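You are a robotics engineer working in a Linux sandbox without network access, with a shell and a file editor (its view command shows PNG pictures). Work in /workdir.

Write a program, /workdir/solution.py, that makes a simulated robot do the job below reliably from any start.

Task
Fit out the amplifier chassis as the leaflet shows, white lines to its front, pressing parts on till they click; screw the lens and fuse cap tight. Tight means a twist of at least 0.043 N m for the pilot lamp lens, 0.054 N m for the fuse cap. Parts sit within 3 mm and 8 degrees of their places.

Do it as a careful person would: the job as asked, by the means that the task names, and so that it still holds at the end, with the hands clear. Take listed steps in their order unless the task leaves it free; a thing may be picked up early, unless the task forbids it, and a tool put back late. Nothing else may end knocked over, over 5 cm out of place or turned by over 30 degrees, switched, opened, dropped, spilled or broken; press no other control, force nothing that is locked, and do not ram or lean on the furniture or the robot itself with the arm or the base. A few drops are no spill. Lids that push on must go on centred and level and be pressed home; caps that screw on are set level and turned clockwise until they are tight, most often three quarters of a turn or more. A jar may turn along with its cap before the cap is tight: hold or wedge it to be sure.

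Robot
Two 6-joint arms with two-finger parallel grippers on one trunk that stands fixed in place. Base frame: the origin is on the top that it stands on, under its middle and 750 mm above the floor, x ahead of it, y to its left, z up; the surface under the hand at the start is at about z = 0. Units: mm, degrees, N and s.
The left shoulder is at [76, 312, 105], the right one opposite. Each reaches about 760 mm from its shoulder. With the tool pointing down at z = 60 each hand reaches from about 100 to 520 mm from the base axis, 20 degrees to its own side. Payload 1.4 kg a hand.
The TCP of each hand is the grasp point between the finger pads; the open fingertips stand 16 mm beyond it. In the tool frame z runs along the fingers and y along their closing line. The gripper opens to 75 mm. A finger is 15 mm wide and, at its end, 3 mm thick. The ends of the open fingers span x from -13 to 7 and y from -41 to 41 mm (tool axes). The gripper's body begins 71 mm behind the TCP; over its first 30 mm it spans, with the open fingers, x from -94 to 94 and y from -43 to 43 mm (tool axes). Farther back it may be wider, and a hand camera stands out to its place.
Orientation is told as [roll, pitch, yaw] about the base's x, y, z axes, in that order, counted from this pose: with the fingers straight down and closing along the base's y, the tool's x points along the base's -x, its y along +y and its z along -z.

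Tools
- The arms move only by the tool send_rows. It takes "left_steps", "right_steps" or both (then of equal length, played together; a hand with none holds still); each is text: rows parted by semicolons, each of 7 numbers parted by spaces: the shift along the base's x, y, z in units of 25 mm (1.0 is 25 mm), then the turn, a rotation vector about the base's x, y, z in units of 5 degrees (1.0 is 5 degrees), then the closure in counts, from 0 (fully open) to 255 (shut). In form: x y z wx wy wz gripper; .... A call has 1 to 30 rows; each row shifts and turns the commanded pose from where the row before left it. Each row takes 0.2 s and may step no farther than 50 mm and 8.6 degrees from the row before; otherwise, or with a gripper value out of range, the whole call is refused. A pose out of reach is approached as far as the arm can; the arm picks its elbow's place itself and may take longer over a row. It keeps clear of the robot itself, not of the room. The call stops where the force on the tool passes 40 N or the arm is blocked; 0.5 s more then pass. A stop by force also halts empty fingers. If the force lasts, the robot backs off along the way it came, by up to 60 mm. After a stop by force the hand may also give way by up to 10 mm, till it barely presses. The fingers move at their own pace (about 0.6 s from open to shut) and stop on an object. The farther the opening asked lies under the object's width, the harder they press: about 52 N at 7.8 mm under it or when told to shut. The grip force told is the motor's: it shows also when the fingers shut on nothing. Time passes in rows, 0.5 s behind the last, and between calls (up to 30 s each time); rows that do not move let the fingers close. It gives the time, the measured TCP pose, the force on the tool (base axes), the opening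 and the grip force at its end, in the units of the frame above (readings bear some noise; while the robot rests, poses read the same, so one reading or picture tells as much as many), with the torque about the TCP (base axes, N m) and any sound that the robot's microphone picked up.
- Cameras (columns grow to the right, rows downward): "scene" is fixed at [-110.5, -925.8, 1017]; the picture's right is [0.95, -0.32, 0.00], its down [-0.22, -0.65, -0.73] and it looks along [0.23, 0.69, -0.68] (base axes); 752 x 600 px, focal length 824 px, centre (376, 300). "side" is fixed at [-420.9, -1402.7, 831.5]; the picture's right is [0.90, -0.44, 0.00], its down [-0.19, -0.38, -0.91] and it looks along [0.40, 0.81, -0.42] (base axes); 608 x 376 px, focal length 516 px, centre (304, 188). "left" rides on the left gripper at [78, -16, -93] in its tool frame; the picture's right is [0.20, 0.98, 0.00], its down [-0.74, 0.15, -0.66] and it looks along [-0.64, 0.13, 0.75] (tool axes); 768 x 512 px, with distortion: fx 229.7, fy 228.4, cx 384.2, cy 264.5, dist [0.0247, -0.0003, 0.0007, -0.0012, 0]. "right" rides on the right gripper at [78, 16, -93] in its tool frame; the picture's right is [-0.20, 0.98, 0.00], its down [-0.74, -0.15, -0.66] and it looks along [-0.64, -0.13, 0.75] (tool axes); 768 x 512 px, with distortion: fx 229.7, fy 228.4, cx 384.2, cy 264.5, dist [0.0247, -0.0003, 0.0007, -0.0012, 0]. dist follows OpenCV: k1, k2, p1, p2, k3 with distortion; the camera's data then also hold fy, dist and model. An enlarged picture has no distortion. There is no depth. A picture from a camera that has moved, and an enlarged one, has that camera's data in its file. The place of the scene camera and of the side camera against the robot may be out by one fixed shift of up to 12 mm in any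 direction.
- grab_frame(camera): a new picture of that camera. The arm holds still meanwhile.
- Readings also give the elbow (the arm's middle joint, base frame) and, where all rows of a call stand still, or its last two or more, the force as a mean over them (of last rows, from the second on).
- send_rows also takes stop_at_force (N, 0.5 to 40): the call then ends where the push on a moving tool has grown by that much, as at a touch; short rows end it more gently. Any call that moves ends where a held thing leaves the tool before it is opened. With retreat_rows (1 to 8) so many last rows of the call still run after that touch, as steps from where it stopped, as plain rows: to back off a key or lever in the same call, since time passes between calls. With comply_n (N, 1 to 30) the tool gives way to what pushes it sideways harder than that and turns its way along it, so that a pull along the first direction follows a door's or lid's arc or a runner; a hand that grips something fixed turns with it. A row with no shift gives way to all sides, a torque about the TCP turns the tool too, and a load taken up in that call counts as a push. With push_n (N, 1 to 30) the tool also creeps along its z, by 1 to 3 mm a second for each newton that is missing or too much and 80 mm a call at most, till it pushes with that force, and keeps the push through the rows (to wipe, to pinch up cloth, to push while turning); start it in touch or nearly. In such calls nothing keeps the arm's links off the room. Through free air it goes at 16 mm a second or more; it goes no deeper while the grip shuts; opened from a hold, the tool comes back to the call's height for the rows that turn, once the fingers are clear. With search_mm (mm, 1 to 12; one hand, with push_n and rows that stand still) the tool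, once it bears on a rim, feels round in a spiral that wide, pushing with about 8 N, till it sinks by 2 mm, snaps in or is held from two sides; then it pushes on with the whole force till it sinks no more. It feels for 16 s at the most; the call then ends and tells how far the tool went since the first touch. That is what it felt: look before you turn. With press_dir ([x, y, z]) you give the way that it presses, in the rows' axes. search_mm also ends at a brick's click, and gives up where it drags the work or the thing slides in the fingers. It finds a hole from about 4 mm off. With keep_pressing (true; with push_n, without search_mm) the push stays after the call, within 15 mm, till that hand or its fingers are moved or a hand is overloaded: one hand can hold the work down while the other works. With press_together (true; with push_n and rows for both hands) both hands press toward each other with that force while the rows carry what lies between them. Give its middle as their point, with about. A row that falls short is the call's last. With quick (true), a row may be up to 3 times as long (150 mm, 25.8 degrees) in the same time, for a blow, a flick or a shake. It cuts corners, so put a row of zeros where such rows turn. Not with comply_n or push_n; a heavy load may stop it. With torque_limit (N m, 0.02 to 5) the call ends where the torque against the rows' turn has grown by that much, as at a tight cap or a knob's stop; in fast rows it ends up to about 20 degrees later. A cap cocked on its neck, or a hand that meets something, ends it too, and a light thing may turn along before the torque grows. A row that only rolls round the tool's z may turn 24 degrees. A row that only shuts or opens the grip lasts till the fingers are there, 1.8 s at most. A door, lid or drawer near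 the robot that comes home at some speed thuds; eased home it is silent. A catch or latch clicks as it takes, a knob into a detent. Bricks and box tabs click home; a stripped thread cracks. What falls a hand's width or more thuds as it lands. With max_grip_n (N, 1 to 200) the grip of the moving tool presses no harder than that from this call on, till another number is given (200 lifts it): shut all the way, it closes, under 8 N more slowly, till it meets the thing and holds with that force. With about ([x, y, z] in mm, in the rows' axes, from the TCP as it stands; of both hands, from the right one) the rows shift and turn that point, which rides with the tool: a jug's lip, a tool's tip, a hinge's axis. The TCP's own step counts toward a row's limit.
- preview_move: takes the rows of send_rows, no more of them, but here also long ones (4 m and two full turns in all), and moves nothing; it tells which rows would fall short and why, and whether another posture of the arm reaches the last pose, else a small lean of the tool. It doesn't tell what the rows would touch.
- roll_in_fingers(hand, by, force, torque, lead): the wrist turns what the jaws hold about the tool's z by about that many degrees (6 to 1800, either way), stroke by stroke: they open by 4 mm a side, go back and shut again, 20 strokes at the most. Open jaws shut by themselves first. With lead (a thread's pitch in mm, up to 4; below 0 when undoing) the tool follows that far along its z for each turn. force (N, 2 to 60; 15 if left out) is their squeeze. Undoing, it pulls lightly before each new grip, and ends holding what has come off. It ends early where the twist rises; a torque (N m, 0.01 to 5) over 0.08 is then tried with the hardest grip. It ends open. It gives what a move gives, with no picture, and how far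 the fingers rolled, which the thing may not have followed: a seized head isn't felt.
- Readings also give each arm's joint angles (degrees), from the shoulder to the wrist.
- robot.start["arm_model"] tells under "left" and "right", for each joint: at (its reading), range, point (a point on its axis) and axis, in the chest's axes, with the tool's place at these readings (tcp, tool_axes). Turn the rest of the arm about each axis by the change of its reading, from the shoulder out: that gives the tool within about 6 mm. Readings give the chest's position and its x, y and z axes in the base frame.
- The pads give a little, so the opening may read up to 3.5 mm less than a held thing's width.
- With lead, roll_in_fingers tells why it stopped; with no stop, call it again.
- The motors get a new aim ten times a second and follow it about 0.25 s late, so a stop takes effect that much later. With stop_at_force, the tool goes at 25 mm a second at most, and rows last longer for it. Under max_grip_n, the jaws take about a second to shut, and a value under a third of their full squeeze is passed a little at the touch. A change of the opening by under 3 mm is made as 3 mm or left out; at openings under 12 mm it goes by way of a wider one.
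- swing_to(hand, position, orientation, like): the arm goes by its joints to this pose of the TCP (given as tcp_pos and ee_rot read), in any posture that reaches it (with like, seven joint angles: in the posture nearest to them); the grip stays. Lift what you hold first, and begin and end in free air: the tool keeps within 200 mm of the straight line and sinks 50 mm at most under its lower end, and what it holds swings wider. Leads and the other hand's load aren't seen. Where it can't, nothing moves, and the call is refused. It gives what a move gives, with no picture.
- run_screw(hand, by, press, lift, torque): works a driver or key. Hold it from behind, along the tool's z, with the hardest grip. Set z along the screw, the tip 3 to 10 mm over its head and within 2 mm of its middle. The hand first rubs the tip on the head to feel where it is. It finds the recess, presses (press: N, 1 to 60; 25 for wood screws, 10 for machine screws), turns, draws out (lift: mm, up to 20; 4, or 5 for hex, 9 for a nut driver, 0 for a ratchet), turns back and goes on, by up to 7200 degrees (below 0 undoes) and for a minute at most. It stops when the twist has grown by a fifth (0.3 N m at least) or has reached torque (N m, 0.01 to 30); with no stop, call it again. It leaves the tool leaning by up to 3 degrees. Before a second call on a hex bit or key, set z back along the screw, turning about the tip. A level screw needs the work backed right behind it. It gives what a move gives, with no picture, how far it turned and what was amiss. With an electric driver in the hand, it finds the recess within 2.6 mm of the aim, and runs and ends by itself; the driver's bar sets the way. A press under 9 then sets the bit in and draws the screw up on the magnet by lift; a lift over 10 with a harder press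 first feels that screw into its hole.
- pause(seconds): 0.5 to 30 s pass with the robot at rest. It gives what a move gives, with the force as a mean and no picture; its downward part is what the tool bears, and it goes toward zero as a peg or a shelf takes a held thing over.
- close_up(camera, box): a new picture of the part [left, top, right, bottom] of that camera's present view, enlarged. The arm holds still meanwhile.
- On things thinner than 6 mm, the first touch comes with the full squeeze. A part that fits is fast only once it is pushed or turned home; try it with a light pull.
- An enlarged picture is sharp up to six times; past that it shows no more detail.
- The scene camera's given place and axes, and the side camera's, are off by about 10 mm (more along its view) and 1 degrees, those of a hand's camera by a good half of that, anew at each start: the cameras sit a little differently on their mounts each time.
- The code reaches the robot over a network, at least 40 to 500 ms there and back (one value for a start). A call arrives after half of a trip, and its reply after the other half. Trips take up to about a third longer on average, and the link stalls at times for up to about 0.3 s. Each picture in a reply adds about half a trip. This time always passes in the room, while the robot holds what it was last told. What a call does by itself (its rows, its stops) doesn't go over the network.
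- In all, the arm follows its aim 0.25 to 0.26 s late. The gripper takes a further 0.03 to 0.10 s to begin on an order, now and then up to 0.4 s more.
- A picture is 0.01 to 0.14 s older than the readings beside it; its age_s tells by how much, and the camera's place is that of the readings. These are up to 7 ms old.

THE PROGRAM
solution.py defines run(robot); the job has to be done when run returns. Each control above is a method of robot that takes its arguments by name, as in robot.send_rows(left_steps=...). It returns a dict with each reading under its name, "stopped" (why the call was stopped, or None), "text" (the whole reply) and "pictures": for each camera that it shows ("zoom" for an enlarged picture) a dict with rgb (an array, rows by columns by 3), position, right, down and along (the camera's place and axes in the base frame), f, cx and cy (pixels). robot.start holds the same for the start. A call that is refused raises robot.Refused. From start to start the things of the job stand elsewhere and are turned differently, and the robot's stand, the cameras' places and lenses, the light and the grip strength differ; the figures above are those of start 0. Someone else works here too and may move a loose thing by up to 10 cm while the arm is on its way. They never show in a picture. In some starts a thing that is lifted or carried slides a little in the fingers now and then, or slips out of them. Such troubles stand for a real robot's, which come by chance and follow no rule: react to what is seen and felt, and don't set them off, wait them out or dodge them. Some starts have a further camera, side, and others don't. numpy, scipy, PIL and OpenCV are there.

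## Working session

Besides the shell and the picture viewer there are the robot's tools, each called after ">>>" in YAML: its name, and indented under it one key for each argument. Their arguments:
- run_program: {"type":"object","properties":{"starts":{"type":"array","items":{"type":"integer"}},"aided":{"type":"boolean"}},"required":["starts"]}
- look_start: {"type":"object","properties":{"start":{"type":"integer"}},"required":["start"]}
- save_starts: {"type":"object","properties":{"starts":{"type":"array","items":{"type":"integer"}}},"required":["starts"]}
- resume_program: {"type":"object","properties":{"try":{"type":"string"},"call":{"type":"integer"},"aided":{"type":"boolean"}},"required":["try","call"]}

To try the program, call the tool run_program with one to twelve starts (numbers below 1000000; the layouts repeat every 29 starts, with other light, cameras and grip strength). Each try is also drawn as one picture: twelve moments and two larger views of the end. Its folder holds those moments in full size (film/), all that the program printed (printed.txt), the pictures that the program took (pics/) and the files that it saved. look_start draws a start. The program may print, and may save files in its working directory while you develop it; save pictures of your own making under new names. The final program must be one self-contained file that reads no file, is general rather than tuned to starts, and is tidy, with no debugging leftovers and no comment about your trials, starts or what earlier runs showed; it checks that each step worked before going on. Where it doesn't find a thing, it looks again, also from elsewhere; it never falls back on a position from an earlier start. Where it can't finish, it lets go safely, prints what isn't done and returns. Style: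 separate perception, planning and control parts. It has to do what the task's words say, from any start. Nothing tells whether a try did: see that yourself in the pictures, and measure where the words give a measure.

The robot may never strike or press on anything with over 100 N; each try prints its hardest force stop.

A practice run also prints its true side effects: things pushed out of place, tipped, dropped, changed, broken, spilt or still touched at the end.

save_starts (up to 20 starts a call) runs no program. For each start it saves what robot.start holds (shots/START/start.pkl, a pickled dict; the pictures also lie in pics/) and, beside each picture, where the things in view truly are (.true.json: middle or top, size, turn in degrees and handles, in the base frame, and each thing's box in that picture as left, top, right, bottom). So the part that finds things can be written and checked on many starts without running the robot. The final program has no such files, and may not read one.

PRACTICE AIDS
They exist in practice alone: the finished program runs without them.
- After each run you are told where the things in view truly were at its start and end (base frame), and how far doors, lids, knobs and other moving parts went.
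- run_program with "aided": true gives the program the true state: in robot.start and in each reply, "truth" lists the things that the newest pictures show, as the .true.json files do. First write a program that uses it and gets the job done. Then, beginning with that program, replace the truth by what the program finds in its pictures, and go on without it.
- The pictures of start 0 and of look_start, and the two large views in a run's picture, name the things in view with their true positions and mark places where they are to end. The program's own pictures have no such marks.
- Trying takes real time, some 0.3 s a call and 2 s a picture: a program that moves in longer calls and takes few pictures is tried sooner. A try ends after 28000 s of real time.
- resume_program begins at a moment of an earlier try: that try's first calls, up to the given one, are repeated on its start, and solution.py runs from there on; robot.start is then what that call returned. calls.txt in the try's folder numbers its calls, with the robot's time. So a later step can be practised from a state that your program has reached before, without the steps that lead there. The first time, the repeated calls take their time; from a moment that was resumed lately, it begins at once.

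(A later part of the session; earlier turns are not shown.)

```bash
cd /workdir && cat src/i_cell.py src/h_arm.py
```

```text
# ======================================================================================
# Control: both arms on the bench. Moves them clear of everything and looks for the parts.
# ======================================================================================

TIP_WINDOW = (256, 165, 512, 336)

# For each arm: where it looks to learn its errors (target, lean of the view, heading of the hand),
# where it then looks for parts, the area that this covers and the parts that are laid out there.
SIGHTS = {"left": [((0, 120, 59), (0, 0), None), ((-20, 280, 20), (0, 0), 70), ((0, 60, 59), (0, 0.3), -100),
                   ((-30, 180, 59), (0.2, 0), -80)],
          "right": [((-20, -170, 59), (0, 0), None), ((-30, -150, 59), (0, -0.2), 130), ((-30, -190, 40), (0, 0), -20)]}
UNDER_TRAY = ((160, 435), (-1.3, -0.25))
LOOKS = {"left": [((-40, 290), (0, 0)), ((-40, 410), (0, 0)), ((0, 510), (0, -0.2)), ((60, 430), (0, 0)),
                  ((130, 460), (-0.2, -0.1)), ((130, 300), (-0.2, 0)), ((50, 290), (0, 0)), ((0, 360), (-0.5, 0)), UNDER_TRAY],
         "right": [((-105, -130), (-0.15, 0)), ((-80, -220), (0, 0)), ((-60, -310), (0, 0)), ((-60, -430), (0, 0)),
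                   ((50, -450), (0, 0)), ((50, -370), (0, 0)), ((50, -270), (0, 0))]}
AREAS = {"left": [(-125, 190, 205, 550)], "right": [(-135, 125, -520, -205), (-135, -90, -205, -60)]}
LAID_OUT = {"left": [POWER, RECTIFIER, CAPACITOR, PREAMP], "right": [SHIELD, LENS, CAP, BLACK_KNOB, RED_KNOB]}
LEANS = ((0, 0), (-0.6, 0), (0, 0.5), (0, -0.5))


class Cell:
    """The two arms with what is known of the bench."""

    def __init__(self, robot):
        self.arms = [Arm(robot, "left"), Arm(robot, "right")]
        self.edges, self.ground = bench_edges(), Ground()
        self.parts, self.mirages, self.leaflet = [], [], None
        self.unseen = {"left": [block(AREAS["left"][0], 88.0)], "right": [block(AREAS["right"][0], 65.0)]}
        self.last_seen = {kind: vec(*np.reshape(AREAS[side][0], (2, 2)).mean(1), 0) for side in AREAS for kind in LAID_OUT[side]}
        self.last_seen[FUSE], self.fuse = FUSE_STAND, Part(FUSE, pose(p=FUSE_STAND * (1, 1, 0) + MAT_TOP * EZ))

    def other(self, arm):
        return self.arms[1 - self.arms.index(arm)]

    def things(self, arm, without=None):
        """What stands on the bench round an arm."""
        solids = floors() + fixtures() + furniture() + [leaflet_solid(self.leaflet)] + arm.stand_solids()
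        return solids + [solid for part in self.parts if part is not without for solid in part.solids()]

    def clearance(self, arm, gap=0.0):
        room = Room(self.things(arm, arm.part) + self.unseen[arm.name] + self.other(arm).solids())
        return Clearance(arm.model, room, max(gap, arm.gap), arm.load)

    def get_clear(self, arm):
        """Draws the hand straight away from whatever is close to it."""
        arm.aim = arm.read
        arm.glide(way_clear(self.clearance(arm), arm.q), stride=6.0)

    def travel(self, arm, goal, gap=None):
        """Takes an arm to a posture by a clear path, with its fingers going to a gap on the way."""
        clearance = self.clearance(arm, gap or 0.0)
        for margin in (16.0, 10.0, 6.0):
            if clearance.of_arm(arm.q) < 2 or margin < 16:
                self.get_clear(arm)
            path = plan_path(clearance, arm.q, goal, margin)
            if path:
                arm.closure = arm.closure if gap is None else closure_for(gap)
                return arm.follow(path)
        raise Setback(f"the {arm.name} arm finds no clear path")

    def rest(self, arm):
        if np.abs(arm.q - arm.rest_posture).max() > 6:
            self.travel(arm, arm.rest_posture)

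    def aim(self, arm, target, distance, lean=(0, 0), heading_wanted=None):
        """Brings the camera over a target, leaning toward the arm's foot as far as it has to; False if it cannot."""
        clearance, blocked = self.clearance(arm, OPEN), 0
        home = unit((arm.foot - target) * (1, 1, 0))
        for farther in (1.0, 1.12, 1.3):
            for inward in (0.0, 0.15, 0.3, -0.15, 0.5, 0.75, -0.3, 1.0, 1.4):
                eye = target + farther * distance * unit(vec(*lean, 1) + inward * home)
                posture = viewpoint(clearance, arm.q, eye, target, heading_wanted=heading_wanted)
                if posture is not None and blocked < 2:
                    try:
                        self.travel(arm, posture, OPEN)
                        return True
                    except Setback:
                        blocked += 1
        return False

    def overview(self, arm):
        """A whole picture, placed by the bench's edges where it shows enough of them."""
        view = arm.picture()
        view.placed = locate_camera(arm.model, view.shot, view, self.edges, Room(self.things(arm)))
        return view

    def enlarged(self, arm, whole, target, zoom):
        half = vec(whole.width, whole.height) / (2 * zoom)
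        middle = np.clip(whole.project(target), half, (whole.width, whole.height) - half)
        return arm.picture([*(middle - half), *(middle + half)])

    def scan_of(self, arm, whole, view, target, without=None):
        """Makes an enlarged picture ready, placed like the whole one that was taken with it."""
        view.T = whole.T @ inv(whole.shot.lens) @ view.shot.lens
        view.tool = view.T @ inv(arm.model.lens(view.shot))
        balls = hand_balls(round(view.gap), arm.kinematics.sign_of_side)
        view.hand = np.column_stack([apply(view.tool, balls[:, :3]), balls[:, 3]])
        return Scan(view, Room(self.things(arm, without)), norm(view.eye - target))

    def look_at(self, arm, part):
        """A close picture of a part from where the arm is."""
        whole = self.overview(arm)
        if part is arm.part:
            part.T = arm.tool @ arm.held
        return self.scan_of(arm, whole, self.enlarged(arm, whole, part.middle, 2.5), part.middle, part)

    def look_again(self, arm, part):
        """Brings a resting part's pose up to date from where the arm is; False if it is not there."""
        return find_again(part, self.look_at(arm, part), self.ground, [other for other in self.parts if other is not part])

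    def look_in_hand(self, arm):
        """Brings the held part's pose up to date; gives whether it has slid."""
        scan = self.look_at(arm, arm.part)
        arm.part.T = scan.view.tool @ arm.held
        slid = find_in_hand(arm.part, scan.view.tool, scan)
        arm.held = inv(scan.view.tool) @ arm.part.T
        return slid

    def look_for_line(self, arm, part):
        """Looks at a standing part from one side after another till its white line shows; gives whether it has."""
        for turn in (0, 90, 180, 270, 45, 135, 225, 315):
            side = level(heading(part.T[:3, 0]) + turn)
            if not part.line_seen and self.aim(arm, part.middle, 190, 0.7 * side[:2]):
                self.look_again(arm, part)
        return part.line_seen

    def unfold(self):
        """Draws both hands in and up from where they start, before anything is known of the bench."""
        for arm in self.arms:
            arm.follow([arm.q, vec(arm.q[0], *arm.rest_posture[1:5], arm.q[5])])

    def find_bench(self, arm):
        side = arm.kinematics.sign_of_side
        for swing, shoulder, roll in ((-8, -20, 0), (-28, -15, -25), (-50, -3, -50), (10, -18, 10), (-35, -12, 20), (-58, 3, -30)):
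            if side > 0 or swing < -40:
                arm.follow([arm.q, vec(side * swing, shoulder, 82 - shoulder, 83, 0, side * roll)])
                if self.overview(arm).placed:
                    return
        raise Setback("the chassis was not found")

    def survey(self, arm):
        """Lets an arm learn its errors, and finds the parts at its end of the bench."""
        self.find_bench(arm)
        tips, wholes, pictures, calibrated = [], [], [], False
        sights = [(vec(*target), 215, lean, facing) for target, lean, facing in SIGHTS[arm.name]]
        looks = [(vec(*target, 15), 238, lean, None) for target, lean in LOOKS[arm.name]]
        for number, (target, *how) in enumerate(sights + looks):
            if not self.aim(arm, target, *how):
                continue
            whole = self.overview(arm)
            wholes += [whole] * whole.placed
            if self.leaflet is None and len(wholes) >= 3:
                self.leaflet = locate_leaflet(wholes)
            if number >= len(sights):
                pictures.append((whole, self.enlarged(arm, whole, target, 2.0), target))
            if not calibrated:
                tips = tips[-5:] + [arm.picture(TIP_WINDOW)]
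                calibrated = len(tips) == 6 and locate_fingertips(arm.model, tips, arm.gap)
        if not calibrated:
            raise Setback(f"the {arm.name} camera does not show its fingertips")
        for whole, _, _ in pictures:
            place_again(arm.model, whole, self.edges, Room(self.things(arm)))
        scans = [self.scan_of(arm, *picture) for picture in pictures]
        self.parts += find_parts({kind: kind.count for kind in LAID_OUT[arm.name]}, AREAS[arm.name], scans, self.ground)
        self.notice_fuse(scans)
        self.unseen[arm.name] = []
        self.rest(arm)

    def notice_fuse(self, scans):
        """The fuse is too thin to be told at once from other things, but its stand is where it is to be expected."""
        if self.missing()[FUSE] and is_in_stand(self.fuse) and find_in_place(self.fuse, scans):
            self.parts.append(self.fuse)

    def complete_survey(self, arm):
        """Looks from other sides for the parts that are still missing at an arm's end of the bench."""
        for kind in LAID_OUT[arm.name]:
            while self.missing()[kind] and self.search(kind, self.last_seen[kind], 190, LEANS[1:2]):
                pass
        if self.missing()[FUSE] and arm.name == "left":
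            self.search(FUSE, FUSE_STAND, 0, LEANS[1:])

    def missing(self):
        return {kind: kind.count - sum(part.kind is kind for part in self.parts) for kind in KINDS}

    def search(self, kind, near, within=np.inf, leans=((0, 0),)):
        """Looks for a missing part in ever wider circles round a place; gives whether it was found."""
        missing = self.missing()[kind]
        for usual in leans:
            looks = [(spot, usual) for spot in [near[:2], *itertools.product((-170, -60, 40, 140), range(-550, 551, 110))]] + [UNDER_TRAY]
            for spot, lean in sorted(looks, key=lambda look: norm(near[:2] - look[0])):
                if norm(near[:2] - spot) <= within:
                    self.scour(vec(*spot, 0), lean)
                if self.missing()[kind] < missing:
                    return True
        return False

    def find_missing(self, kind):
        """Searches the whole bench for a part. Mirages get a new chance only if it is nowhere else."""
        if self.mirages and self.search(kind, self.last_seen[kind]):
            return True
        self.mirages = []
        return self.search(kind, self.last_seen[kind], leans=LEANS)

    def forget_mirages(self):
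        """Sets aside what has more than once not been there; the sooner if it has never shown clearly."""
        for part in [part for part in self.parts if part.doubts >= (3 if part.likeness < CERTAIN else 4)]:
            self.parts.remove(part)
            self.mirages.append(part)

    def scour(self, spot, lean):
        """Looks round a spot for all the parts that are missing."""
        arm = min(self.arms, key=lambda arm: norm(arm.foot - spot))
        target = spot + (self.ground.under(spot) + 10) * EZ
        self.rest(self.other(arm))
        if not self.aim(arm, target, 235, lean):
            return
        whole = self.overview(arm)
        scan = self.scan_of(arm, whole, self.enlarged(arm, whole, target, 2.0), target)
        for balls in [part.balls() for part in self.parts + self.mirages] + [fixture_balls()]:
            scan.cover(balls)
        self.notice_fuse([scan])
        x0, x1, y0, y1 = square(spot, 100)
        found = find_parts(self.missing(), [(x0, min(x1, 205), y0, y1)], [scan], self.ground, self.parts)
        self.parts += found
        for part in found:
            if part.likeness < CERTAIN and not self.confirms(arm, part):
                self.parts.remove(part)

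    def confirms(self, arm, part):
        """Whether a part that has been seen from where the camera is shows from another side too."""
        seen_from, looks = unit(apply(arm.tool, CAMERA_AT) - part.middle), 0
        for lean in LEANS + (UNDER_TRAY[1],):
            if looks < 2 and angle_between(vec(*lean, 1), seen_from) > 14 and self.aim(arm, part.middle, 185, lean):
                if self.look_again(arm, part):
                    return True
                looks += 1
        return looks == 0

    def look_round_for(self, part):
        """Forgets a part that is not where it was thought to be, and looks for it near there."""
        self.parts.remove(part)
        self.last_seen[part.kind], known = part.middle, list(self.parts)
        self.search(part.kind, part.middle, 170)
        for found in [other for other in self.parts if other.kind is part.kind and other not in known][:1]:
            found.history, found.failures, found.nudges = part.history, part.failures, part.nudges
            found.vouched = norm(found.middle - part.middle) < 4
            found.doubts = part.doubts + (not found.vouched)


# ======================================================================================
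# Control: one arm. Its joints are soft, so it is told poses through its model, and presses
# by aiming beyond what it touches.
# ======================================================================================


class Setback(Exception):
    """A step did not go as it should."""


class GiveUp(Exception):
    """The job cannot go on."""


def closure_for(gap):
    return int(np.clip(round(255 * (1 - gap / OPEN)), 0, 255))


class Arm:
    BENCH_GUESS = vec(260.0, 120.0, 0.0)

    def __init__(self, robot, name):
        self.robot, self.name = robot, name
        self.kinematics = Kinematics(robot.start["arm_model"][name], robot.start["chest position"])
        self.model = ArmModel(self.kinematics, self.BENCH_GUESS)
        self.rest_posture = vec(50.0 * self.kinematics.sign_of_side, -28.0, 108.0, 80.0, 0.0, 0.0)
        self.closure, self.play, self.q, self.clicked = 0, 0.0, None, False
        self.part, self.held, self.held_gap = None, None, 0.0
        self._note(robot.start)
        self.aim = self.read

    def _note(self, reply):
        self.reply = reply
        self.read = pose_from_reading(reply[f"{self.name}_tcp_pos"], reply[f"{self.name}_ee_rot"])
        q = self.kinematics.inverse(self.read)
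        self._note_swing(self.kinematics.from_reading(reply[f"{self.name}_joint angles"]) if np.isnan(q).any() else q)
        self.gap = reply[f"{self.name}_finger_gap"]
        self.clicked |= bool(re.search(r"heard:.*(snap|click)", reply["text"]))
        if self.part:
            self.part.T = self.tool @ self.held

    def _note_swing(self, q):
        if self.q is not None:
            self.play = float(np.clip(self.play + (q[0] - self.q[0]) / 0.15, -1, 1))
        self.q = q

    @property
    def tool(self):
        """Where the tool truly is."""
        return self.model.tool(self.q, self.play)

    @property
    def aimed(self):
        """Where the tool would truly be if it touched nothing."""
        q = self.kinematics.inverse(self.aim)
        return self.tool if np.isnan(q).any() else self.model.tool(q, self.play)

    @property
    def foot(self):
        return self.model.on_bench(self.kinematics.base * (1, 1, 0))

    @property
    def load(self):
        """The held part as balls in the tool frame."""
        return Part(self.part.kind, self.held).balls() if self.part else None

    def solids(self, q=None):
        """The arm as an obstacle for the other one, with the room that the robot keeps round it."""
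        (shoulder, elbow, wrist, root), T = self.model.chain(self.q if q is None else q)
        return [post(shoulder + 60 * EZ, 85), rod(shoulder, elbow, 80), rod(elbow, wrist, 80), rod(wrist, root, 80),
                Solid(T @ pose(p=(5, 0, -110)), (140, 100, 90)), Solid(T @ pose(p=(-35, 0, -12)), (75, 80, 48))]

    def stand_solids(self):
        """The arm's own foot, and the mast that stands between the arms."""
        x, y, _ = self.foot
        mast = self.model.on_bench(vec(-20, 0, 0)) * (1, 1, 0)
        return [block((x - 52, x + 52, y - 118, y + 118), 35.0), post(vec(x, y, 130), 58), post(mast + 700 * EZ, 86)]

    def reaches(self, T, margin=-2.0):
        return self.kinematics.margin(self.model.joints(T, self.play)) > margin

    def posture(self, T):
        if not self.reaches(T):
            raise Setback(f"a pose is out of the {self.name} arm's reach")
        return self.model.joints(T, self.play)

    def _row(self, A, B):
        step = np.concatenate([(B[:3, 3] - A[:3, 3]) / 25.0, rotvec(B[:3, :3] @ A[:3, :3].T) / 5.0])
        return " ".join(f"{v:.4f}" for v in step) + f" {self.closure}"

    def _send(self, aims, **options):
        """Steps through these aims, given as the motors read them; gives why it has not got there, if so."""
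        for first in range(0, len(aims), 30):
            poses = [self.aim] + aims[first:first + 30]
            rows = "; ".join(self._row(A, B) for A, B in zip(poses, poses[1:]))
            try:
                self._note(self.robot.send_rows(**{f"{self.name}_steps": rows}, **options))
            except self.robot.Refused as refusal:
                raise Setback(f"a move was refused: {refusal}")
            stopped = self.reply["stopped"]
            self.aim = self.read if stopped else poses[-1]
            if self.part and (stopped or self.gap < 0.5 * self.held_gap):
                self._note(self.robot.pause(seconds=0.5))
                if self.gap < 0.5 * self.held_gap:
                    raise Setback(f"the {self.part.kind.name} has left the fingers")
            if stopped or "out of reach" in self.reply["text"]:
                return stopped or "a pose is out of its reach"
        return None

    def _send_all(self, aims, **options):
        stopped = self._send(aims, **options)
        if stopped:
            raise Setback(f"the {self.name} arm was stopped: {stopped}")

    def follow(self, path, stride=42.0):
        """Goes through a path of postures in free air, slowing down at its corners."""
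        aims, self.aim = [], self.read
        for a, b in zip(path, path[1:]):
            fine = [self.kinematics.forward(q) for q in np.linspace(a, b, 17)]
            gaps = np.array([pose_gap(A, B) for A, B in zip(fine, fine[1:])]).max(0) * 16
            count = math.ceil(max(gaps[0] / stride, gaps[1] / 8.2, 0.01))
            pace = np.concatenate([[0.35], np.ones(count - 1), [0.45, 0.2]])
            aims += [self.kinematics.forward(a + (b - a) * share) for share in np.cumsum(pace) / pace.sum()]
            self._note_swing(b)
        self._send_all(aims)
        if pose_gap(self.read, self.aim)[0] > 22:
            raise Setback(f"the {self.name} arm is held up")

    def _pressing(self, q, force, outward=0.0):
        """The joints to aim for, so that the held part's foot, stopped at a posture, presses down."""
        kinematics = self.kinematics
        return np.clip(kinematics.pressing(q, self.held[:3, 3], force, outward), kinematics.low + 1, kinematics.high - 1)

    def _aims(self, poses, stride, force=0.0):
        """The aims along straight lines through true poses, at most a stride apart."""
        aims = [self.aim]
        for q in map(self.posture, poses):
            A, B = aims[-1], self.kinematics.forward(self._pressing(q, force) if force else q)
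            distance, angle = pose_gap(A, B)
            count = math.ceil(max(distance / stride, angle / 8.4, 0.01))
            aims += [blend(A, B, (i + 1) / count) for i in range(count)]
        return aims[1:]

    def glide(self, *poses, stride=8.0):
        self._send_all(self._aims(poses, stride))

    def pull(self, T):
        """Aims for a pose that the held part may keep the hand from; False if it is cut short."""
        return not self._send(self._aims([T], 4.0))

    def rub(self, poses, force):
        """Draws the held part's foot over a surface with this force, or more where the arm is stiff,
        and ends bearing on it a little harder."""
        q, forward = self.posture(poses[-1]), self.kinematics.forward
        give = max(forward(q)[2, 3] - forward(self._pressing(q, 1.0))[2, 3], 0.7)
        self._send_all(self._aims(poses, 9.0, force * max(1, 2 / give)) + [forward(self._pressing(q, max(5, 7 / give)))])

    def close_in(self, T, last=8.0):
        """Goes straight to a pose, and makes up for its lag before the last stretch; gives whether nothing held it up."""
        near = blend(T, self.tool, min(last / (pose_gap(T, self.tool)[0] + 1e-6), 0.6))
        for goal, within in ((near, 12.0), (T, 6.0)):
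            self.aim = self.read
            self.glide(goal)
            if pose_gap(self.tool, goal)[0] > within:
                return False
        self.settle(T, 1.6, 2)
        return pose_gap(self.tool, T)[0] < 4

    def twist(self, poses, torque):
        """Turns through true poses; gives whether this much torque has stopped it."""
        stopped = self._send(self._aims(poses, 12.0), torque_limit=torque)
        if stopped and "torque" not in stopped:
            raise Setback(f"the {self.name} arm was stopped: {stopped}")
        return bool(stopped)

    def settle(self, T, within=0.8, tries=3):
        """Corrects what the soft joints leave over; only for use in free air."""
        for _ in range(tries):
            if max(pose_gap(self.tool, T)) < within:
                break
            self.aim = self.read
            self.glide(T, stride=6.0)

    def press(self, q, force):
        """Presses the held part's foot down on what has stopped it at a posture; False if it is cut short.

        Close to its own stand the arm also presses a little outward, since it may not aim into the stand."""
        start = self.kinematics.inverse(self.aim)
        goal = self._pressing(q, force, 0.1 * (norm((self.part.middle - self.foot)[:2]) < 175))
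        count = math.ceil(np.abs(goal - start).max() / 0.8 + 0.01)
        return not self._send([self.kinematics.forward(step) for step in np.linspace(start, goal, count + 1)[1:]])

    def set_gap(self, gap, force=200):
        self.closure = closure_for(gap)
        self._send([self.aim], max_grip_n=force)

    def grip(self, part, force):
        """Closes the fingers on a part, which comes to lie midway between them."""
        self.set_gap(0, force)
        held = Part(part.kind, inv(self.tool) @ part.T)
        if abs(held.axis[1]) > 0.7:
            touch, R = held.middle, align(held.axis, held.axis * EY)
        else:
            touch, R = held.at((10 * EZ - held.at(0)) @ held.axis), align(held.axis, held.axis * (1, 0, 1))
        self.held = pose(R @ held.T[:3, :3], touch * (1, 0, 1) + R @ (held.at(0) - touch))
        self.part, self.held_gap = part, self.gap

    def release(self, gap, gently=False):
        """Opens the fingers; gently, they first let the part come to rest between them."""
        self.part = None
        if gently:
            self.set_gap(self.gap + 4.5)
        self.set_gap(gap)

    def picture(self, box=None):
        """A picture from the hand's camera, or an enlarged part of it, with the lens's true pose."""
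        if box is None:
            reply = self.robot.grab_frame(camera=self.name)
        else:
            reply = self.robot.close_up(camera=self.name, box=[int(round(b)) for b in box])
        view = View(reply["pictures"]["zoom" if box is not None else self.name])
        view.shot = Shot(self.q, self.play, inv(self.read) @ view.T)
        view.past_fingers = view.shot.lens[:3, :3].T @ vec(1.0, 0.0, 0.62)
        view.T, view.gap = self.model.camera(view.shot), self.gap
        return view
```

```bash
cd /workdir && cat src/g_moves.py
```

```text
# ======================================================================================
# Planning: the next move for a part. It goes to its seat if one hold suits both ends. Else it
# is stood upright where a hand can take it from above, or first laid down where that can be done.
# All costs are in the same units, of which one more move costs MOVE.
# ======================================================================================

MOVE = 12.0
ROLL = 9.0  # how far a part may roll when it is laid down
PROMISING = 10.0  # the cost up to which a nudge is better than a cramped grip
SPINS = np.arange(0, 360, 15)
TURNS = np.array([pose(rot(EZ * angle)) for angle in SPINS])
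SUMS = (np.arange(len(SPINS))[:, None] + np.arange(len(SPINS))) % len(SPINS)


def grips_at(spin, lean, height, deep, aside):
    """Poses of the tool in a part's frame: it leans from the part's axis, and the axis at this
    height passes so deep beyond the TCP and so far aside from it."""
    grips = np.tile(np.eye(4), (len(spin), 1, 1))
    grips[:, :3, :3] = Rotation.from_euler("ZY", np.column_stack([spin, lean]), degrees=True).as_matrix() @ TOOL_DOWN
    grips[:, :3, 3] = np.outer(height, EZ) + np.einsum("nij,nj->ni", grips[:, :3, :3], np.column_stack([1 + 0 * deep, aside, -deep]))
    return grips


def end_grips_at(spin, lean, height, deep, aside):
    """Like grips_at, but the fingers close along the axis, one way round or the other by the sign of lean."""
    grips = np.tile(np.eye(4), (len(spin), 1, 1))
    grips[:, :3, :3] = Rotation.from_euler("ZX", np.column_stack([spin, np.where(lean > 0, 90, -90)]), degrees=True).as_matrix()
    grips[:, :3, 3] = np.outer(height, EZ) + np.einsum("nij,nj->ni", grips[:, :3, :3], np.column_stack([1 + aside, 0 * deep, -deep]))
    return grips


def on_fingertips(lean, facing, place):
    """Poses of the tool, leaning about x and y and facing round z, with the lowest point of its closed fingertips at a place."""
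    tools = np.tile(np.eye(4), (len(place), 1, 1))
    turns = Rotation.from_rotvec(lean @ [EX, EY], degrees=True) * Rotation.from_rotvec(np.outer(facing, EZ), degrees=True)
    tools[:, :3, :3] = turns.as_matrix() @ TOOL_DOWN
    tips = np.array([(x, y, 16.0) for x in (-8, 7) for y in (-3, 3)]) @ tools[:, :3, :3].transpose(0, 2, 1)
    low = np.exp(-2 * (tips[..., 2:] - tips[..., 2:].min(1, keepdims=True)))
    tools[:, :3, 3] = place - (tips * low).sum(1) / low.sum(1)
    return tools


class Holds:
    """Ways to hold a kind of part, short of a turn round its axis.

    For each: the tool's pose in the part's frame, how far it leans from the axis, the gap, the width
    that the fingers have to pass, and a cost, which is infinite if the pads would not bear."""

    def __init__(self, kind, grips):
        heights = np.arange(0.25, kind.length, 0.5)
        x, _, z = np.einsum("nji,nhj->inh", grips[:, :3, :3], np.outer(heights, EZ) - grips[:, None, :3, 3])
        radii, nearby = (kind.girth(heights) * ((z < 16 + spare) & (x < 7 + spare) & (x > finger_edge(z) - spare)) for spare in (0, 4.0))
        touched = (radii > radii.max(1, keepdims=True) - 0.5) & (radii > 0)
        count = np.maximum(touched.sum(1), 1)
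        deep = np.where(touched, z, 16).min(1)
        endwise = np.abs(grips[:, 2, 1]) > 0.7
        self.grips, self.gaps = grips, np.where(endwise, kind.length, 2 * radii.max(1))
        self.widths = np.where(endwise, kind.length, 2 * kind.radius)
        self.leans = np.round(np.degrees(np.arccos(np.clip(-grips[:, 2, 2], -1, 1))))
        self.costs = 60 / np.minimum(count, 50) + 5 * (self.gaps < 1.4 * kind.radius) + 4 * (2 * nearby.max(1) > self.gaps + 1)
        self.costs += (self.leans > 30) * (np.abs(touched @ heights / count - kind.length / 2) / 25 + 0.15 * np.maximum(deep - 6, 0))
        self.costs[(count < 8) | (z.min(1) < -48) | (deep > 13.2) | (np.where(touched, z, -99).max(1) < 4)] = np.inf
        self.costs[endwise] = 20 / np.maximum(np.min([7 - x, x - finger_edge(z), 16 - z], 0)[endwise, 0], 0.1)


@functools.lru_cache(maxsize=None)
def usual_grips(kind):
    rows = []
    for lean in [0] + [sign * lean for lean in (12, 25, 40, 50, 57, 66, 78, 90, 105, 120, 135) for sign in (1, -1)]:
        step = 7.0 if kind.length > 35 else 3.0 if abs(lean) > 30 else 1.5
        rows += [(0, lean, height, deep, 0) for height in np.arange(kind.length - 2, 2, -step) for deep in (11, 6.5)[:1 + (abs(lean) > 30)]]
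    grips = grips_at(*np.array(rows).T)
    return grips[np.isfinite(Holds(kind, grips).costs)]


def way_back(kind, grip):
    """How far the tool has to draw back from a grip for its fingertips to be well off the part."""
    if angle_between(grip[:3, 2], -EZ) > 30:
        return 38.0
    return kind.length - grip[2, 3] + 16 + 8


class Move:
    """An arm takes a part with the tool at grip, in the part's frame, and brings it to the pose place.

    With a stroke, the closed fingertips only nudge the part, by going through these shifts."""

    def __init__(self, cost, arm=None, part=None, grip=None, gap=0.0, opening=0.0, place=None, stroke=None):
        self.cost, self.arm, self.part, self.grip, self.stroke = cost, arm, part, grip, stroke
        self.gap, self.opening, self.place, self.seated = gap, opening, place, False

    def tool_at_end(self, held):
        """The tool's pose that brings the part to its place, if the part has the pose held in the tool frame."""
        R = self.place[:3, :3]
        if not (self.seated and self.part.kind.line):
            comes = (self.place @ self.grip @ held)[:3, :3]
            R = align(comes[:, 2], R[:, 2]) @ comes
        return pose(R, self.place[:3, 3]) @ inv(held)


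def cheapest(moves):
    return min(moves, key=lambda move: move.cost, default=Move(np.inf))


class Planner:
    """Plans for one part and its seat. rooms holds what each arm has to keep clear of.

    whim spreads the costs at random, so that a move that has failed need not be chosen again."""

    def __init__(self, rooms, ground, part, seat, whim, spare=12.0):
        self.rooms, self.ground, self.part, self.seat, self.kind = rooms, ground, part, seat, part.kind
        self.spare, self.whim = spare, whim
        self.holds, self.takes = Holds(part.kind, usual_grips(part.kind)), {}
        straight = np.flatnonzero(self.holds.leans <= (0 if seat.lead else 12 if seat.pressed else 25 if part.tilt < 30 else 66))
        self.fits = {arm: self._fits(arm, straight) for arm in rooms}
        self.least_fit = min(fit.min(initial=3 * MOVE) for _, fit in self.fits.values())

    def room_for_hand(self, arm, tools, width):
        """For poses of the open hand: how far the joints keep from their limits, and the hand from the room."""
        joints, room = arm.model.rough_joints(tools), self.rooms[arm]
        margin = arm.kinematics.margin(joints)
        groups = hand_groups(round(width + self.spare * (width > 0)), round(width - 1), arm.kinematics.sign_of_side)
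        clear = np.full(margin.shape, -99.0)
        clear[margin > 0] = room.least_distance(tools[margin > 0], groups, 6.0)
        T, points = tools[clear > -3], arm.kinematics.wrist_points(joints[clear > -3])
        wrist = room.distances((points @ T[:, :3, :3].transpose(0, 2, 1) + T[:, None, :3, 3]).reshape(-1, 3)).min(1).reshape(-1, 4)
        clear[clear > -3] = np.minimum(clear[clear > -3], wrist.min(1) - LINK_RADIUS - 6)
        return margin, clear

    @staticmethod
    def _strain_of(arm, tools, margin, clear):
        stretch = np.maximum(np.linalg.norm(tools[:, :2, 3] - arm.foot[:2], axis=1) - 380, 0)
        ease = 0.25 * np.maximum(13 - margin, 0) + (stretch / 60) ** 2 + np.maximum(stretch - 160, 0) / 5
        return 3 / (np.abs(clear) + 0.7) - 0.45 + ease + np.arccos(np.clip(-tools[:, 2, 2], -1, 1))

    def _strain(self, arm, tools, width, among):
        """The cost of having the open hand at each of these poses; infinite where it cannot be."""
        tools, strain = tools[among], np.full(among.shape, np.inf)
        margin, clear = self.room_for_hand(arm, tools, width)
        strain[among] = np.where((margin > 5) & (clear > 0.7), self._strain_of(arm, tools, margin, clear), np.inf)
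        return strain

    def _table(self, arm, T, chosen, rise=25.0):
        """The costs of the chosen holds (rows) at each turn (columns) on the part at a pose.

        The hand also has to rise from there and to draw back along its fingers."""
        tools, width = T @ TURNS @ self.holds.grips[chosen, None], self.holds.widths[chosen].max(initial=0)
        back, raised = tools.copy(), tools.copy()
        back[..., 3] -= tools[..., 2] * np.array([way_back(self.kind, grip) for grip in self.holds.grips[chosen]])[:, None, None]
        raised[..., 2, 3] += rise
        margin = np.minimum(*[arm.kinematics.margin(arm.model.rough_joints(poses)) for poses in (back, raised)])
        table = self._strain(arm, tools, width, margin > 4) + 0.2 * np.maximum(9 - margin, 0)
        return table + 0.3 * self._strain(arm, back, width, np.isfinite(table)) + self.whim * RANDOM.random(table.shape)

    def _fits(self, arm, chosen):
        """The holds with which an arm can seat the part, and their costs."""
        seat = self.seat
        table = self._table(arm, seat.pose(seat.home), chosen, seat.clear + 7 - seat.home)
        table += (self.holds.costs + self.holds.leans / 8)[chosen, None]
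        if seat.lead:
            beside = [[np.roll(np.isfinite(table), way * step, 1) for step in range(1, 17)] for way in (1, -1)]
            sweep = 15 * np.cumprod(beside, 1).sum((0, 1))
            table += np.where(sweep < 60, np.inf, 1200 / np.maximum(sweep, 1) - 5)
        elif self.kind.pins[0] and self.kind.line:
            table += 1.5 * (np.abs(wrap(SPINS - 180)) > 50)
        best = np.argsort(table.min(1))[:10]
        best = best[np.isfinite(table[best].min(1))]
        return chosen[best], table[best]

    def _misgivings(self, arm, tools):
        """The cost of poses that are like those in which an arm has failed to get the part."""
        costs = np.zeros(tools.shape[:-2])
        for T in [T for name, T in self.part.failures if name == arm.name]:
            apart = np.linalg.norm(tools[..., :3, 3] - T[:3, 3], axis=-1) / 30
            turned_away = np.linalg.norm(tools[..., :3, :3] - T[:3, :3], axis=(-2, -1))
            costs += 5 * np.exp(-apart ** 2 - turned_away ** 2)
        return costs

    def _takes(self, arm):
        """The costs of all holds on the part where it is."""
        if arm not in self.takes:
            table = self._table(arm, self.part.T, np.arange(len(self.holds.costs))) + self.holds.costs[:, None]
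            self.takes[arm] = table + self._misgivings(arm, self.part.T @ TURNS @ self.holds.grips[:, None])
        return self.takes[arm]

    def take_only_by(self, offers):
        """Lets the part be taken by these (arm, grip, cost) alone."""
        first = len(self.holds.grips)
        self.holds = Holds(self.kind, np.array([*self.holds.grips] + [grip for _, grip, _ in offers]))
        self.takes = {arm: np.full((len(self.holds.grips), len(SPINS)), np.inf) for arm in self.rooms}
        for row, (arm, _, cost) in enumerate(offers, first):
            self.takes[arm][row, 0] = cost
        return self

    def reach_in(self, endwise):
        """For a part that none of the usual holds can get at: seeks the clearest grips between and beside them,
        or those from end to end."""
        length = self.kind.length
        grips_for, width, heights = (end_grips_at, length, [length / 2] * 2) if endwise else (grips_at, 2 * self.kind.radius, (2, length - 2))
        low, high = vec(-180, -135, heights[0], 8, -4), vec(180, 135, heights[1], 13, 4)
        offers = []
        for arm in self.rooms if width + self.spare <= OPEN else ():
            guesses = RANDOM.uniform(low, high, (1500 if endwise else 12000, 5))
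            for step in range(7):
                grips = grips_for(*guesses.T)
                tools = self.part.T @ grips
                margin, clear = self.room_for_hand(arm, tools, width)
                back = np.minimum(*self.room_for_hand(arm, tools @ pose(p=-30 * EZ), width)) if step else margin
                costs = -3 * np.minimum(np.minimum(clear, margin - 6), back - 3) + self._misgivings(arm, tools)
                costs += Holds(self.kind, grips).costs if step else 0
                best = np.argsort(costs)[:40 if step else 150]
                found = [(arm, grips[i], costs[i] + 18) for i in best[:6] if clear[i] > -0.5 and min(margin[i], back[i]) > 0]
                spread = RANDOM.normal(size=(500, 5)) * (8, 8, 4, 1.5, 1.5) * 0.7 ** step
                guesses = np.concatenate([guesses[best], np.clip(guesses[RANDOM.choice(best, 500)] + spread, low, high)])
            offers += found
        return self.take_only_by(offers)

    def _move(self, arm, chosen, table, T, future):
        """The best move to the pose T, or to a turn of it, with the future costs of each turn."""
        if not len(chosen):
            return Move(np.inf)
        total = self._takes(arm)[chosen, :, None] + table[:, SUMS] + future
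        row, spin, turn = np.unravel_index(total.argmin(), total.shape)
        hold = chosen[row]
        return Move(total.min(), arm, self.part, TURNS[spin] @ self.holds.grips[hold], self.holds.gaps[hold],
                    self.holds.widths[hold] + self.spare, T @ TURNS[turn])

    def _best_takes(self, arm, count):
        """The cheapest holds on the part where it is, of as many different leans as may be."""
        costs, leans = self._takes(arm).min(1), self.holds.leans
        rank = costs + 0.5 * np.sum((leans == leans[:, None]) & (costs < costs[:, None]), 1)
        best = np.argsort(rank)[:count]
        return best[np.isfinite(costs[best])]

    def to_seat(self):
        if self.part.line_hidden:
            return Move(np.inf)
        turns = np.where(SPINS == 0, 0.0, np.inf if self.kind.line else 0.0)
        move = cheapest(self._move(arm, *self.fits[arm], self.seat.pose(self.seat.home), turns) for arm in self.rooms)
        move.seated = True
        return move

    def _onward(self, spot):
        """For the part upright at a spot, at each turn: the cost of getting it to its seat from there."""
        costs = np.full(len(SPINS), self.least_fit + 2 * MOVE + norm(spot - self.seat.place) / 25)
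        for arm, (chosen, fit) in self.fits.items():
            if len(chosen):
                table = self._table(arm, pose(p=spot), chosen)
                costs = np.minimum(costs, (fit[:, :, None] + table[:, SUMS]).min((0, 1)))
        if not self.kind.line:
            return np.full(len(SPINS), MOVE + costs.min())
        return MOVE + ndimage.gaussian_filter1d(costs, 1 if self.part.line_seen else 2.5, mode="wrap")

    def _spots(self, arm, size, count, along=0 * EX):
        """Free, flat places of this radius in an arm's reach, drawn out both ways along a vector.

        The best come first, each with a cost."""
        spots = np.stack(np.meshgrid(np.arange(-170, 131, 15.0), np.arange(-500, 521, 15.0), [0.0]), -1).reshape(-1, 3)
        spots[:, 2] = self.ground.under(spots)
        ends = [0 * along, along, -along] if along.any() else [along]
        around = self.ground.under(spots[:, None] + np.array([end + (size + 4) * level(a) for end in ends for a in range(0, 360, 30)]))
        spots = spots[np.all(around == spots[:, 2:], 1) & np.isin(spots[:, 2], (0, MAT_TOP, CHASSIS_TOP))]
        out = np.linalg.norm(spots - arm.foot, axis=1)
        spots = spots[(out > 150) & (out < 480)]
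        room = self.rooms[arm]
        beside = np.array([s.T[2, 3] + s.half[2] for s in room.solids]) > spots[:, 2:] + 1
        free = np.min([np.where(beside, room.distances(spots + end + 12 * EZ), np.inf).min(1) for end in ends], 0) - size
        costs = 0.05 * np.maximum(35 - free, 0) + 1.2 * (spots[:, 2] == 0) + 4 * (spots[:, 2] == CHASSIS_TOP)
        costs += np.linalg.norm(spots - self.part.middle, axis=1) / 250 + np.linalg.norm(spots - self.seat.place, axis=1) / 400
        picked = []
        for i in np.argsort(costs)[free[np.argsort(costs)] > 9]:
            if len(picked) < count and all(norm(spots[i] - spot) > 40 for spot, _ in picked):
                picked.append((spots[i], costs[i]))
        return picked

    def upright(self):
        best = Move(np.inf)
        for arm in self.rooms:
            chosen = self._best_takes(arm, 28)
            least = self._takes(arm).min() + MOVE + self.least_fit
            for spot, cost in self._spots(arm, self.kind.radius, 50) if len(chosen) else []:
                if np.isfinite(best.cost) and cost + least > best.cost - 0.8:
                    break
                table = self._table(arm, pose(p=spot), chosen)
                if np.isfinite(table).any():
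                    best = cheapest([best, self._move(arm, chosen, table, pose(p=spot), self._onward(spot) + cost)])
        return best

    def _raisings(self, arm):
        """The holds with which an arm can best stand the part up, and the costs of that."""
        holds = self.holds
        leaning = np.flatnonzero((holds.leans >= 50) & (holds.leans <= 57))
        leaning = leaning[np.argsort(holds.costs[leaning])][:24]
        costs = [self._table(arm, pose(p=spot), leaning).min(1) + cost for spot, cost in self._spots(arm, self.kind.radius, 20)]
        costs = np.min(costs, 0, initial=2 * MOVE) + holds.costs[leaning]
        best = np.argsort(costs)[:8]
        return leaning[best], costs[best]

    def laid_down(self):
        """The best move that leaves the part lying in a new way, so that an arm can stand it up even if it rolls."""
        kind, best = self.kind, Move(np.inf)
        raisings = {arm: self._raisings(arm) for arm in self.rooms}
        for arm, angle in itertools.product(self.rooms, range(0, 360, 30)):
            chosen, along = self._best_takes(arm, 12), level(angle) * (kind.length - kind.radius) / 2
            for spot, cost in self._spots(arm, kind.radius + ROLL / 2, 12, along) if len(chosen) else []:
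                axis = unit(level(angle) - kind.droop * EZ)
                T = placed(kind, spot - self.ground.gap(kind, spot[None], axis[None])[0] * EZ, axis, EZ).T
                if any(pose_gap(T, was)[0] < 30 and angle_between(along, was[:3, 2]) < 25 for was in self.part.history + [self.part.T]):
                    continue
                move = self._move(arm, chosen, self._table(arm, T, chosen), T, 2.5 * MOVE + cost)
                if move.cost < best.cost - 2:
                    rolled = [shifted(T, aside * level(angle + 90)) for aside in (-ROLL, ROLL)]
                    move.cost += min([2 * MOVE] + [max((self._table(raiser, at, holds).min(1) + costs).min() for at in rolled)
                                                   for raiser, (holds, costs) in raisings.items()])
                    best = cheapest([best, move])
        return best

    def _room_to_grip(self, T):
        """How well the open hand keeps clear in the clearest few of the usual holds on the part at a pose."""
        tools = T @ TURNS @ self.holds.grips[:, None]
        found = [self.room_for_hand(arm, tools, 2 * self.kind.radius) for arm in self.rooms]
        return np.sort([np.minimum(margin - 8, clear) for margin, clear in found], None)[-12:].mean()

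    def _way_to_room(self, way):
        """How far the lying part had best go along a way, and a cost, which is under zero if a hand can get at it there."""
        part, room = self.part, next(iter(self.rooms.values()))
        beside = np.array([s.T[2, 3] + s.half[2] for s in room.solids]) > part.middle[2] - self.kind.radius / 2
        balls, shifts, options = part.balls(), (0, 5, 10, 17, 25, 35, 46), [(np.inf, 0)]
        gaps = [(room.distances(balls[:, :3] + far * way)[:, beside] - balls[:, 3:]).min(0) for far in shifts]
        for far, gap in zip(shifts[1:], gaps[1:]):
            if np.any(gap < np.minimum(gaps[0], 0) - 1.5) or options[-1][0] < -9:
                break
            fall = max(self.ground.gap(self.kind, part.middle[None] + far * way, part.axis[None])[0], 0)
            again = any(norm(part.middle + far * way - start) < 6 for start, _ in part.nudges)
            options.append((far / 8 + 15 * again - 5 * min(self._room_to_grip(shifted(part.T, far * way - fall * EZ)), 3.5), far))
        return min(options)

    def _strokes(self, way, far):
        """Strokes along a way, over the lying part or from behind it.

        For each: where it starts, how far it bears down, how far it is to go in touch with the part,
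        how much of that the part follows, and a cost."""
        part, length = self.part, self.kind.length
        lengthwise, low = abs(way @ part.axis) > 0.7, -0.4 * self.kind.radius * EZ
        if lengthwise:
            yield part.middle - (length / 2 + 10) * way + low, 0.0, far + 2, 1.0, 2.0
        for share in (0.08, 0.3, 0.55, 0.8, 0.9):
            at, radius, aside = part.at(share * length), float(self.kind.girth(share * length)), abs(share - 0.55)
            if radius > 0.7 * self.kind.radius and lengthwise:
                yield at + radius * EZ, 4.5, far + 8, 0.75, 5 + 12 * aside
            elif radius > 0.7 * self.kind.radius:
                yield at + radius * EZ, 4.5, min(2 * far, 1.2 * radius + 4) + 8, 0.4, 12 * aside
            if not lengthwise:
                yield at - (radius + 10) * way + low, 0.0, far + 2, 1 - aside, 3 + 12 * aside

    def _try_strokes(self, arm, tools, reaches, way, bear):
        """For strokes from these poses: their strain, by how much they lack room, and how far they go in touch."""
        def ahead(far):
            poses = tools.copy()
            poses[:, :3, 3] += np.outer(far, way)
            return poses

        body, fingers = Room(self.part.solids()), hand_groups(0, 0, arm.kinematics.sign_of_side)
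        stations = (tools @ pose(p=-38 * EZ), tools, ahead(reaches / 2), ahead(reaches))
        margin, clear = np.min([self.room_for_hand(arm, poses, 0) for poses in stations], 0)
        apart = body.least_distance(tools, fingers, 25.0)
        strain, spare = self._strain_of(arm, tools, margin, np.maximum(clear, 1.5)), np.minimum(margin - 5, clear + 0.5)
        if bear:
            return strain, np.maximum(-np.minimum(spare, apart + 5), 0), reaches
        sunk = -body.least_distance(ahead(apart + 5), fingers, 25.0)
        lack = np.maximum(-np.min([spare, apart - 1.5, sunk - 3.3], 0), 0)
        return strain + 0.1 * np.maximum(7 - apart, 0), lack, reaches - apart - 5 + sunk

    def _nudge(self, arm, way, start, bear, wanted, follows):
        """The best way for an arm to make a stroke, or as much of it as there is room for.

        A guess holds the tool's lean and heading, where the stroke starts and how far along the way it ends."""
        scatter = vec(12, 12, 20, *[4 * (bear == 0)] * 3, wanted / 2)
        guesses = RANDOM.uniform(vec(-50, -50, -180, *start, 0), vec(50, 50, 180, *start, 12), (1000, 7))
        for step in range(25):
            tools, offsets = on_fingertips(guesses[:, :2], guesses[:, 2], guesses[:, 3:6]), guesses[:, 3:6] - start
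            reaches = guesses[:, 6] - offsets @ way
            strain, lack, touch = self._try_strokes(arm, tools, reaches, way, bear)
            costs = 1.5 * strain + 20 * np.abs(1 - touch / wanted) + 0.02 * np.sum(np.cross(offsets, way) ** 2, 1)
            costs += self._misgivings(arm, tools) + self.whim * RANDOM.random(len(tools))
            best = np.argsort(costs + (3 + 4 * lack) * lack + 2 * np.clip(8 - touch, 0, None))[:30]
            found = [i for i in best if lack[i] < 0.3 and follows * touch[i] > 4]
            if lack.min() > max(8 - step, 1) or found and costs[found[0]] < 3 + step / 2:
                break
            jolts = RANDOM.normal(size=(400, 7)) * scatter * RANDOM.uniform(0.05, 1, (400, 1)) * (RANDOM.random((400, 7)) < 0.6)
            guesses = np.concatenate([guesses[best], guesses[RANDOM.choice(best, 400)] + jolts])
        if not found:
            return Move(np.inf)
        i, down, end = found[0], -bear * EZ, (reaches[found[0]] + 3) * way
        stroke = [3 * EZ, down, down, down, end + down, end + down, end + 10 * EZ] if bear else [0 * EZ, end, end, end, 0 * EZ]
        return Move(costs[i], arm, self.part, inv(self.part.T) @ tools[i], place=shifted(self.part.T, follows * touch[i] * way), stroke=stroke)

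    def _frees(self, move):
        """Whether a hand can at least just get at the part where a move leaves it."""
        planner = Planner(self.rooms, self.ground, Part(self.kind, move.place), self.seat, 0.0).reach_in(False)
        return any(np.isfinite(table).any() for table in planner.takes.values())

    def _nudges(self, limit):
        """For each way that a lying part may go, the best stroke of the closed fingertips, if it costs less than a limit."""
        part = self.part
        for angle in (90, -90, 0, 180) if part.tilt > 70 and len(part.nudges) < 7 else ():
            way, best = level(heading(part.axis) + angle), Move(limit)
            future, far = self._way_to_room(way)
            future += sum(6 + 8 * (way @ blocked > 0.8) for blocked in part.blocked_ways)
            for (*stroke, cost), arm in itertools.product(sorted(self._strokes(way, far), key=lambda s: s[-1]), self.rooms):
                if future + cost + 3 < best.cost:
                    move = self._nudge(arm, way, *stroke)
                    move.cost += future + cost
                    best = cheapest([best, move])
            if best.arm:
                yield best

    def nudged_free(self):
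        """The best nudge toward where a hand can well get at the part."""
        return cheapest(self._nudges(PROMISING))

    def nudged_anyhow(self):
        """The best nudge that is left, if may be to where a hand can just get at the part."""
        moves = list(self._nudges(np.inf))
        return cheapest([move for move in moves if self._frees(move)] or moves)


def next_move(planners, steps=(Planner.to_seat, Planner.upright, Planner.laid_down)):
    """The best move of the first sort that any of these planners finds."""
    for step in steps:
        move = cheapest(step(planner) for planner in planners)
        if np.isfinite(move.cost):
            return move
    return None
```

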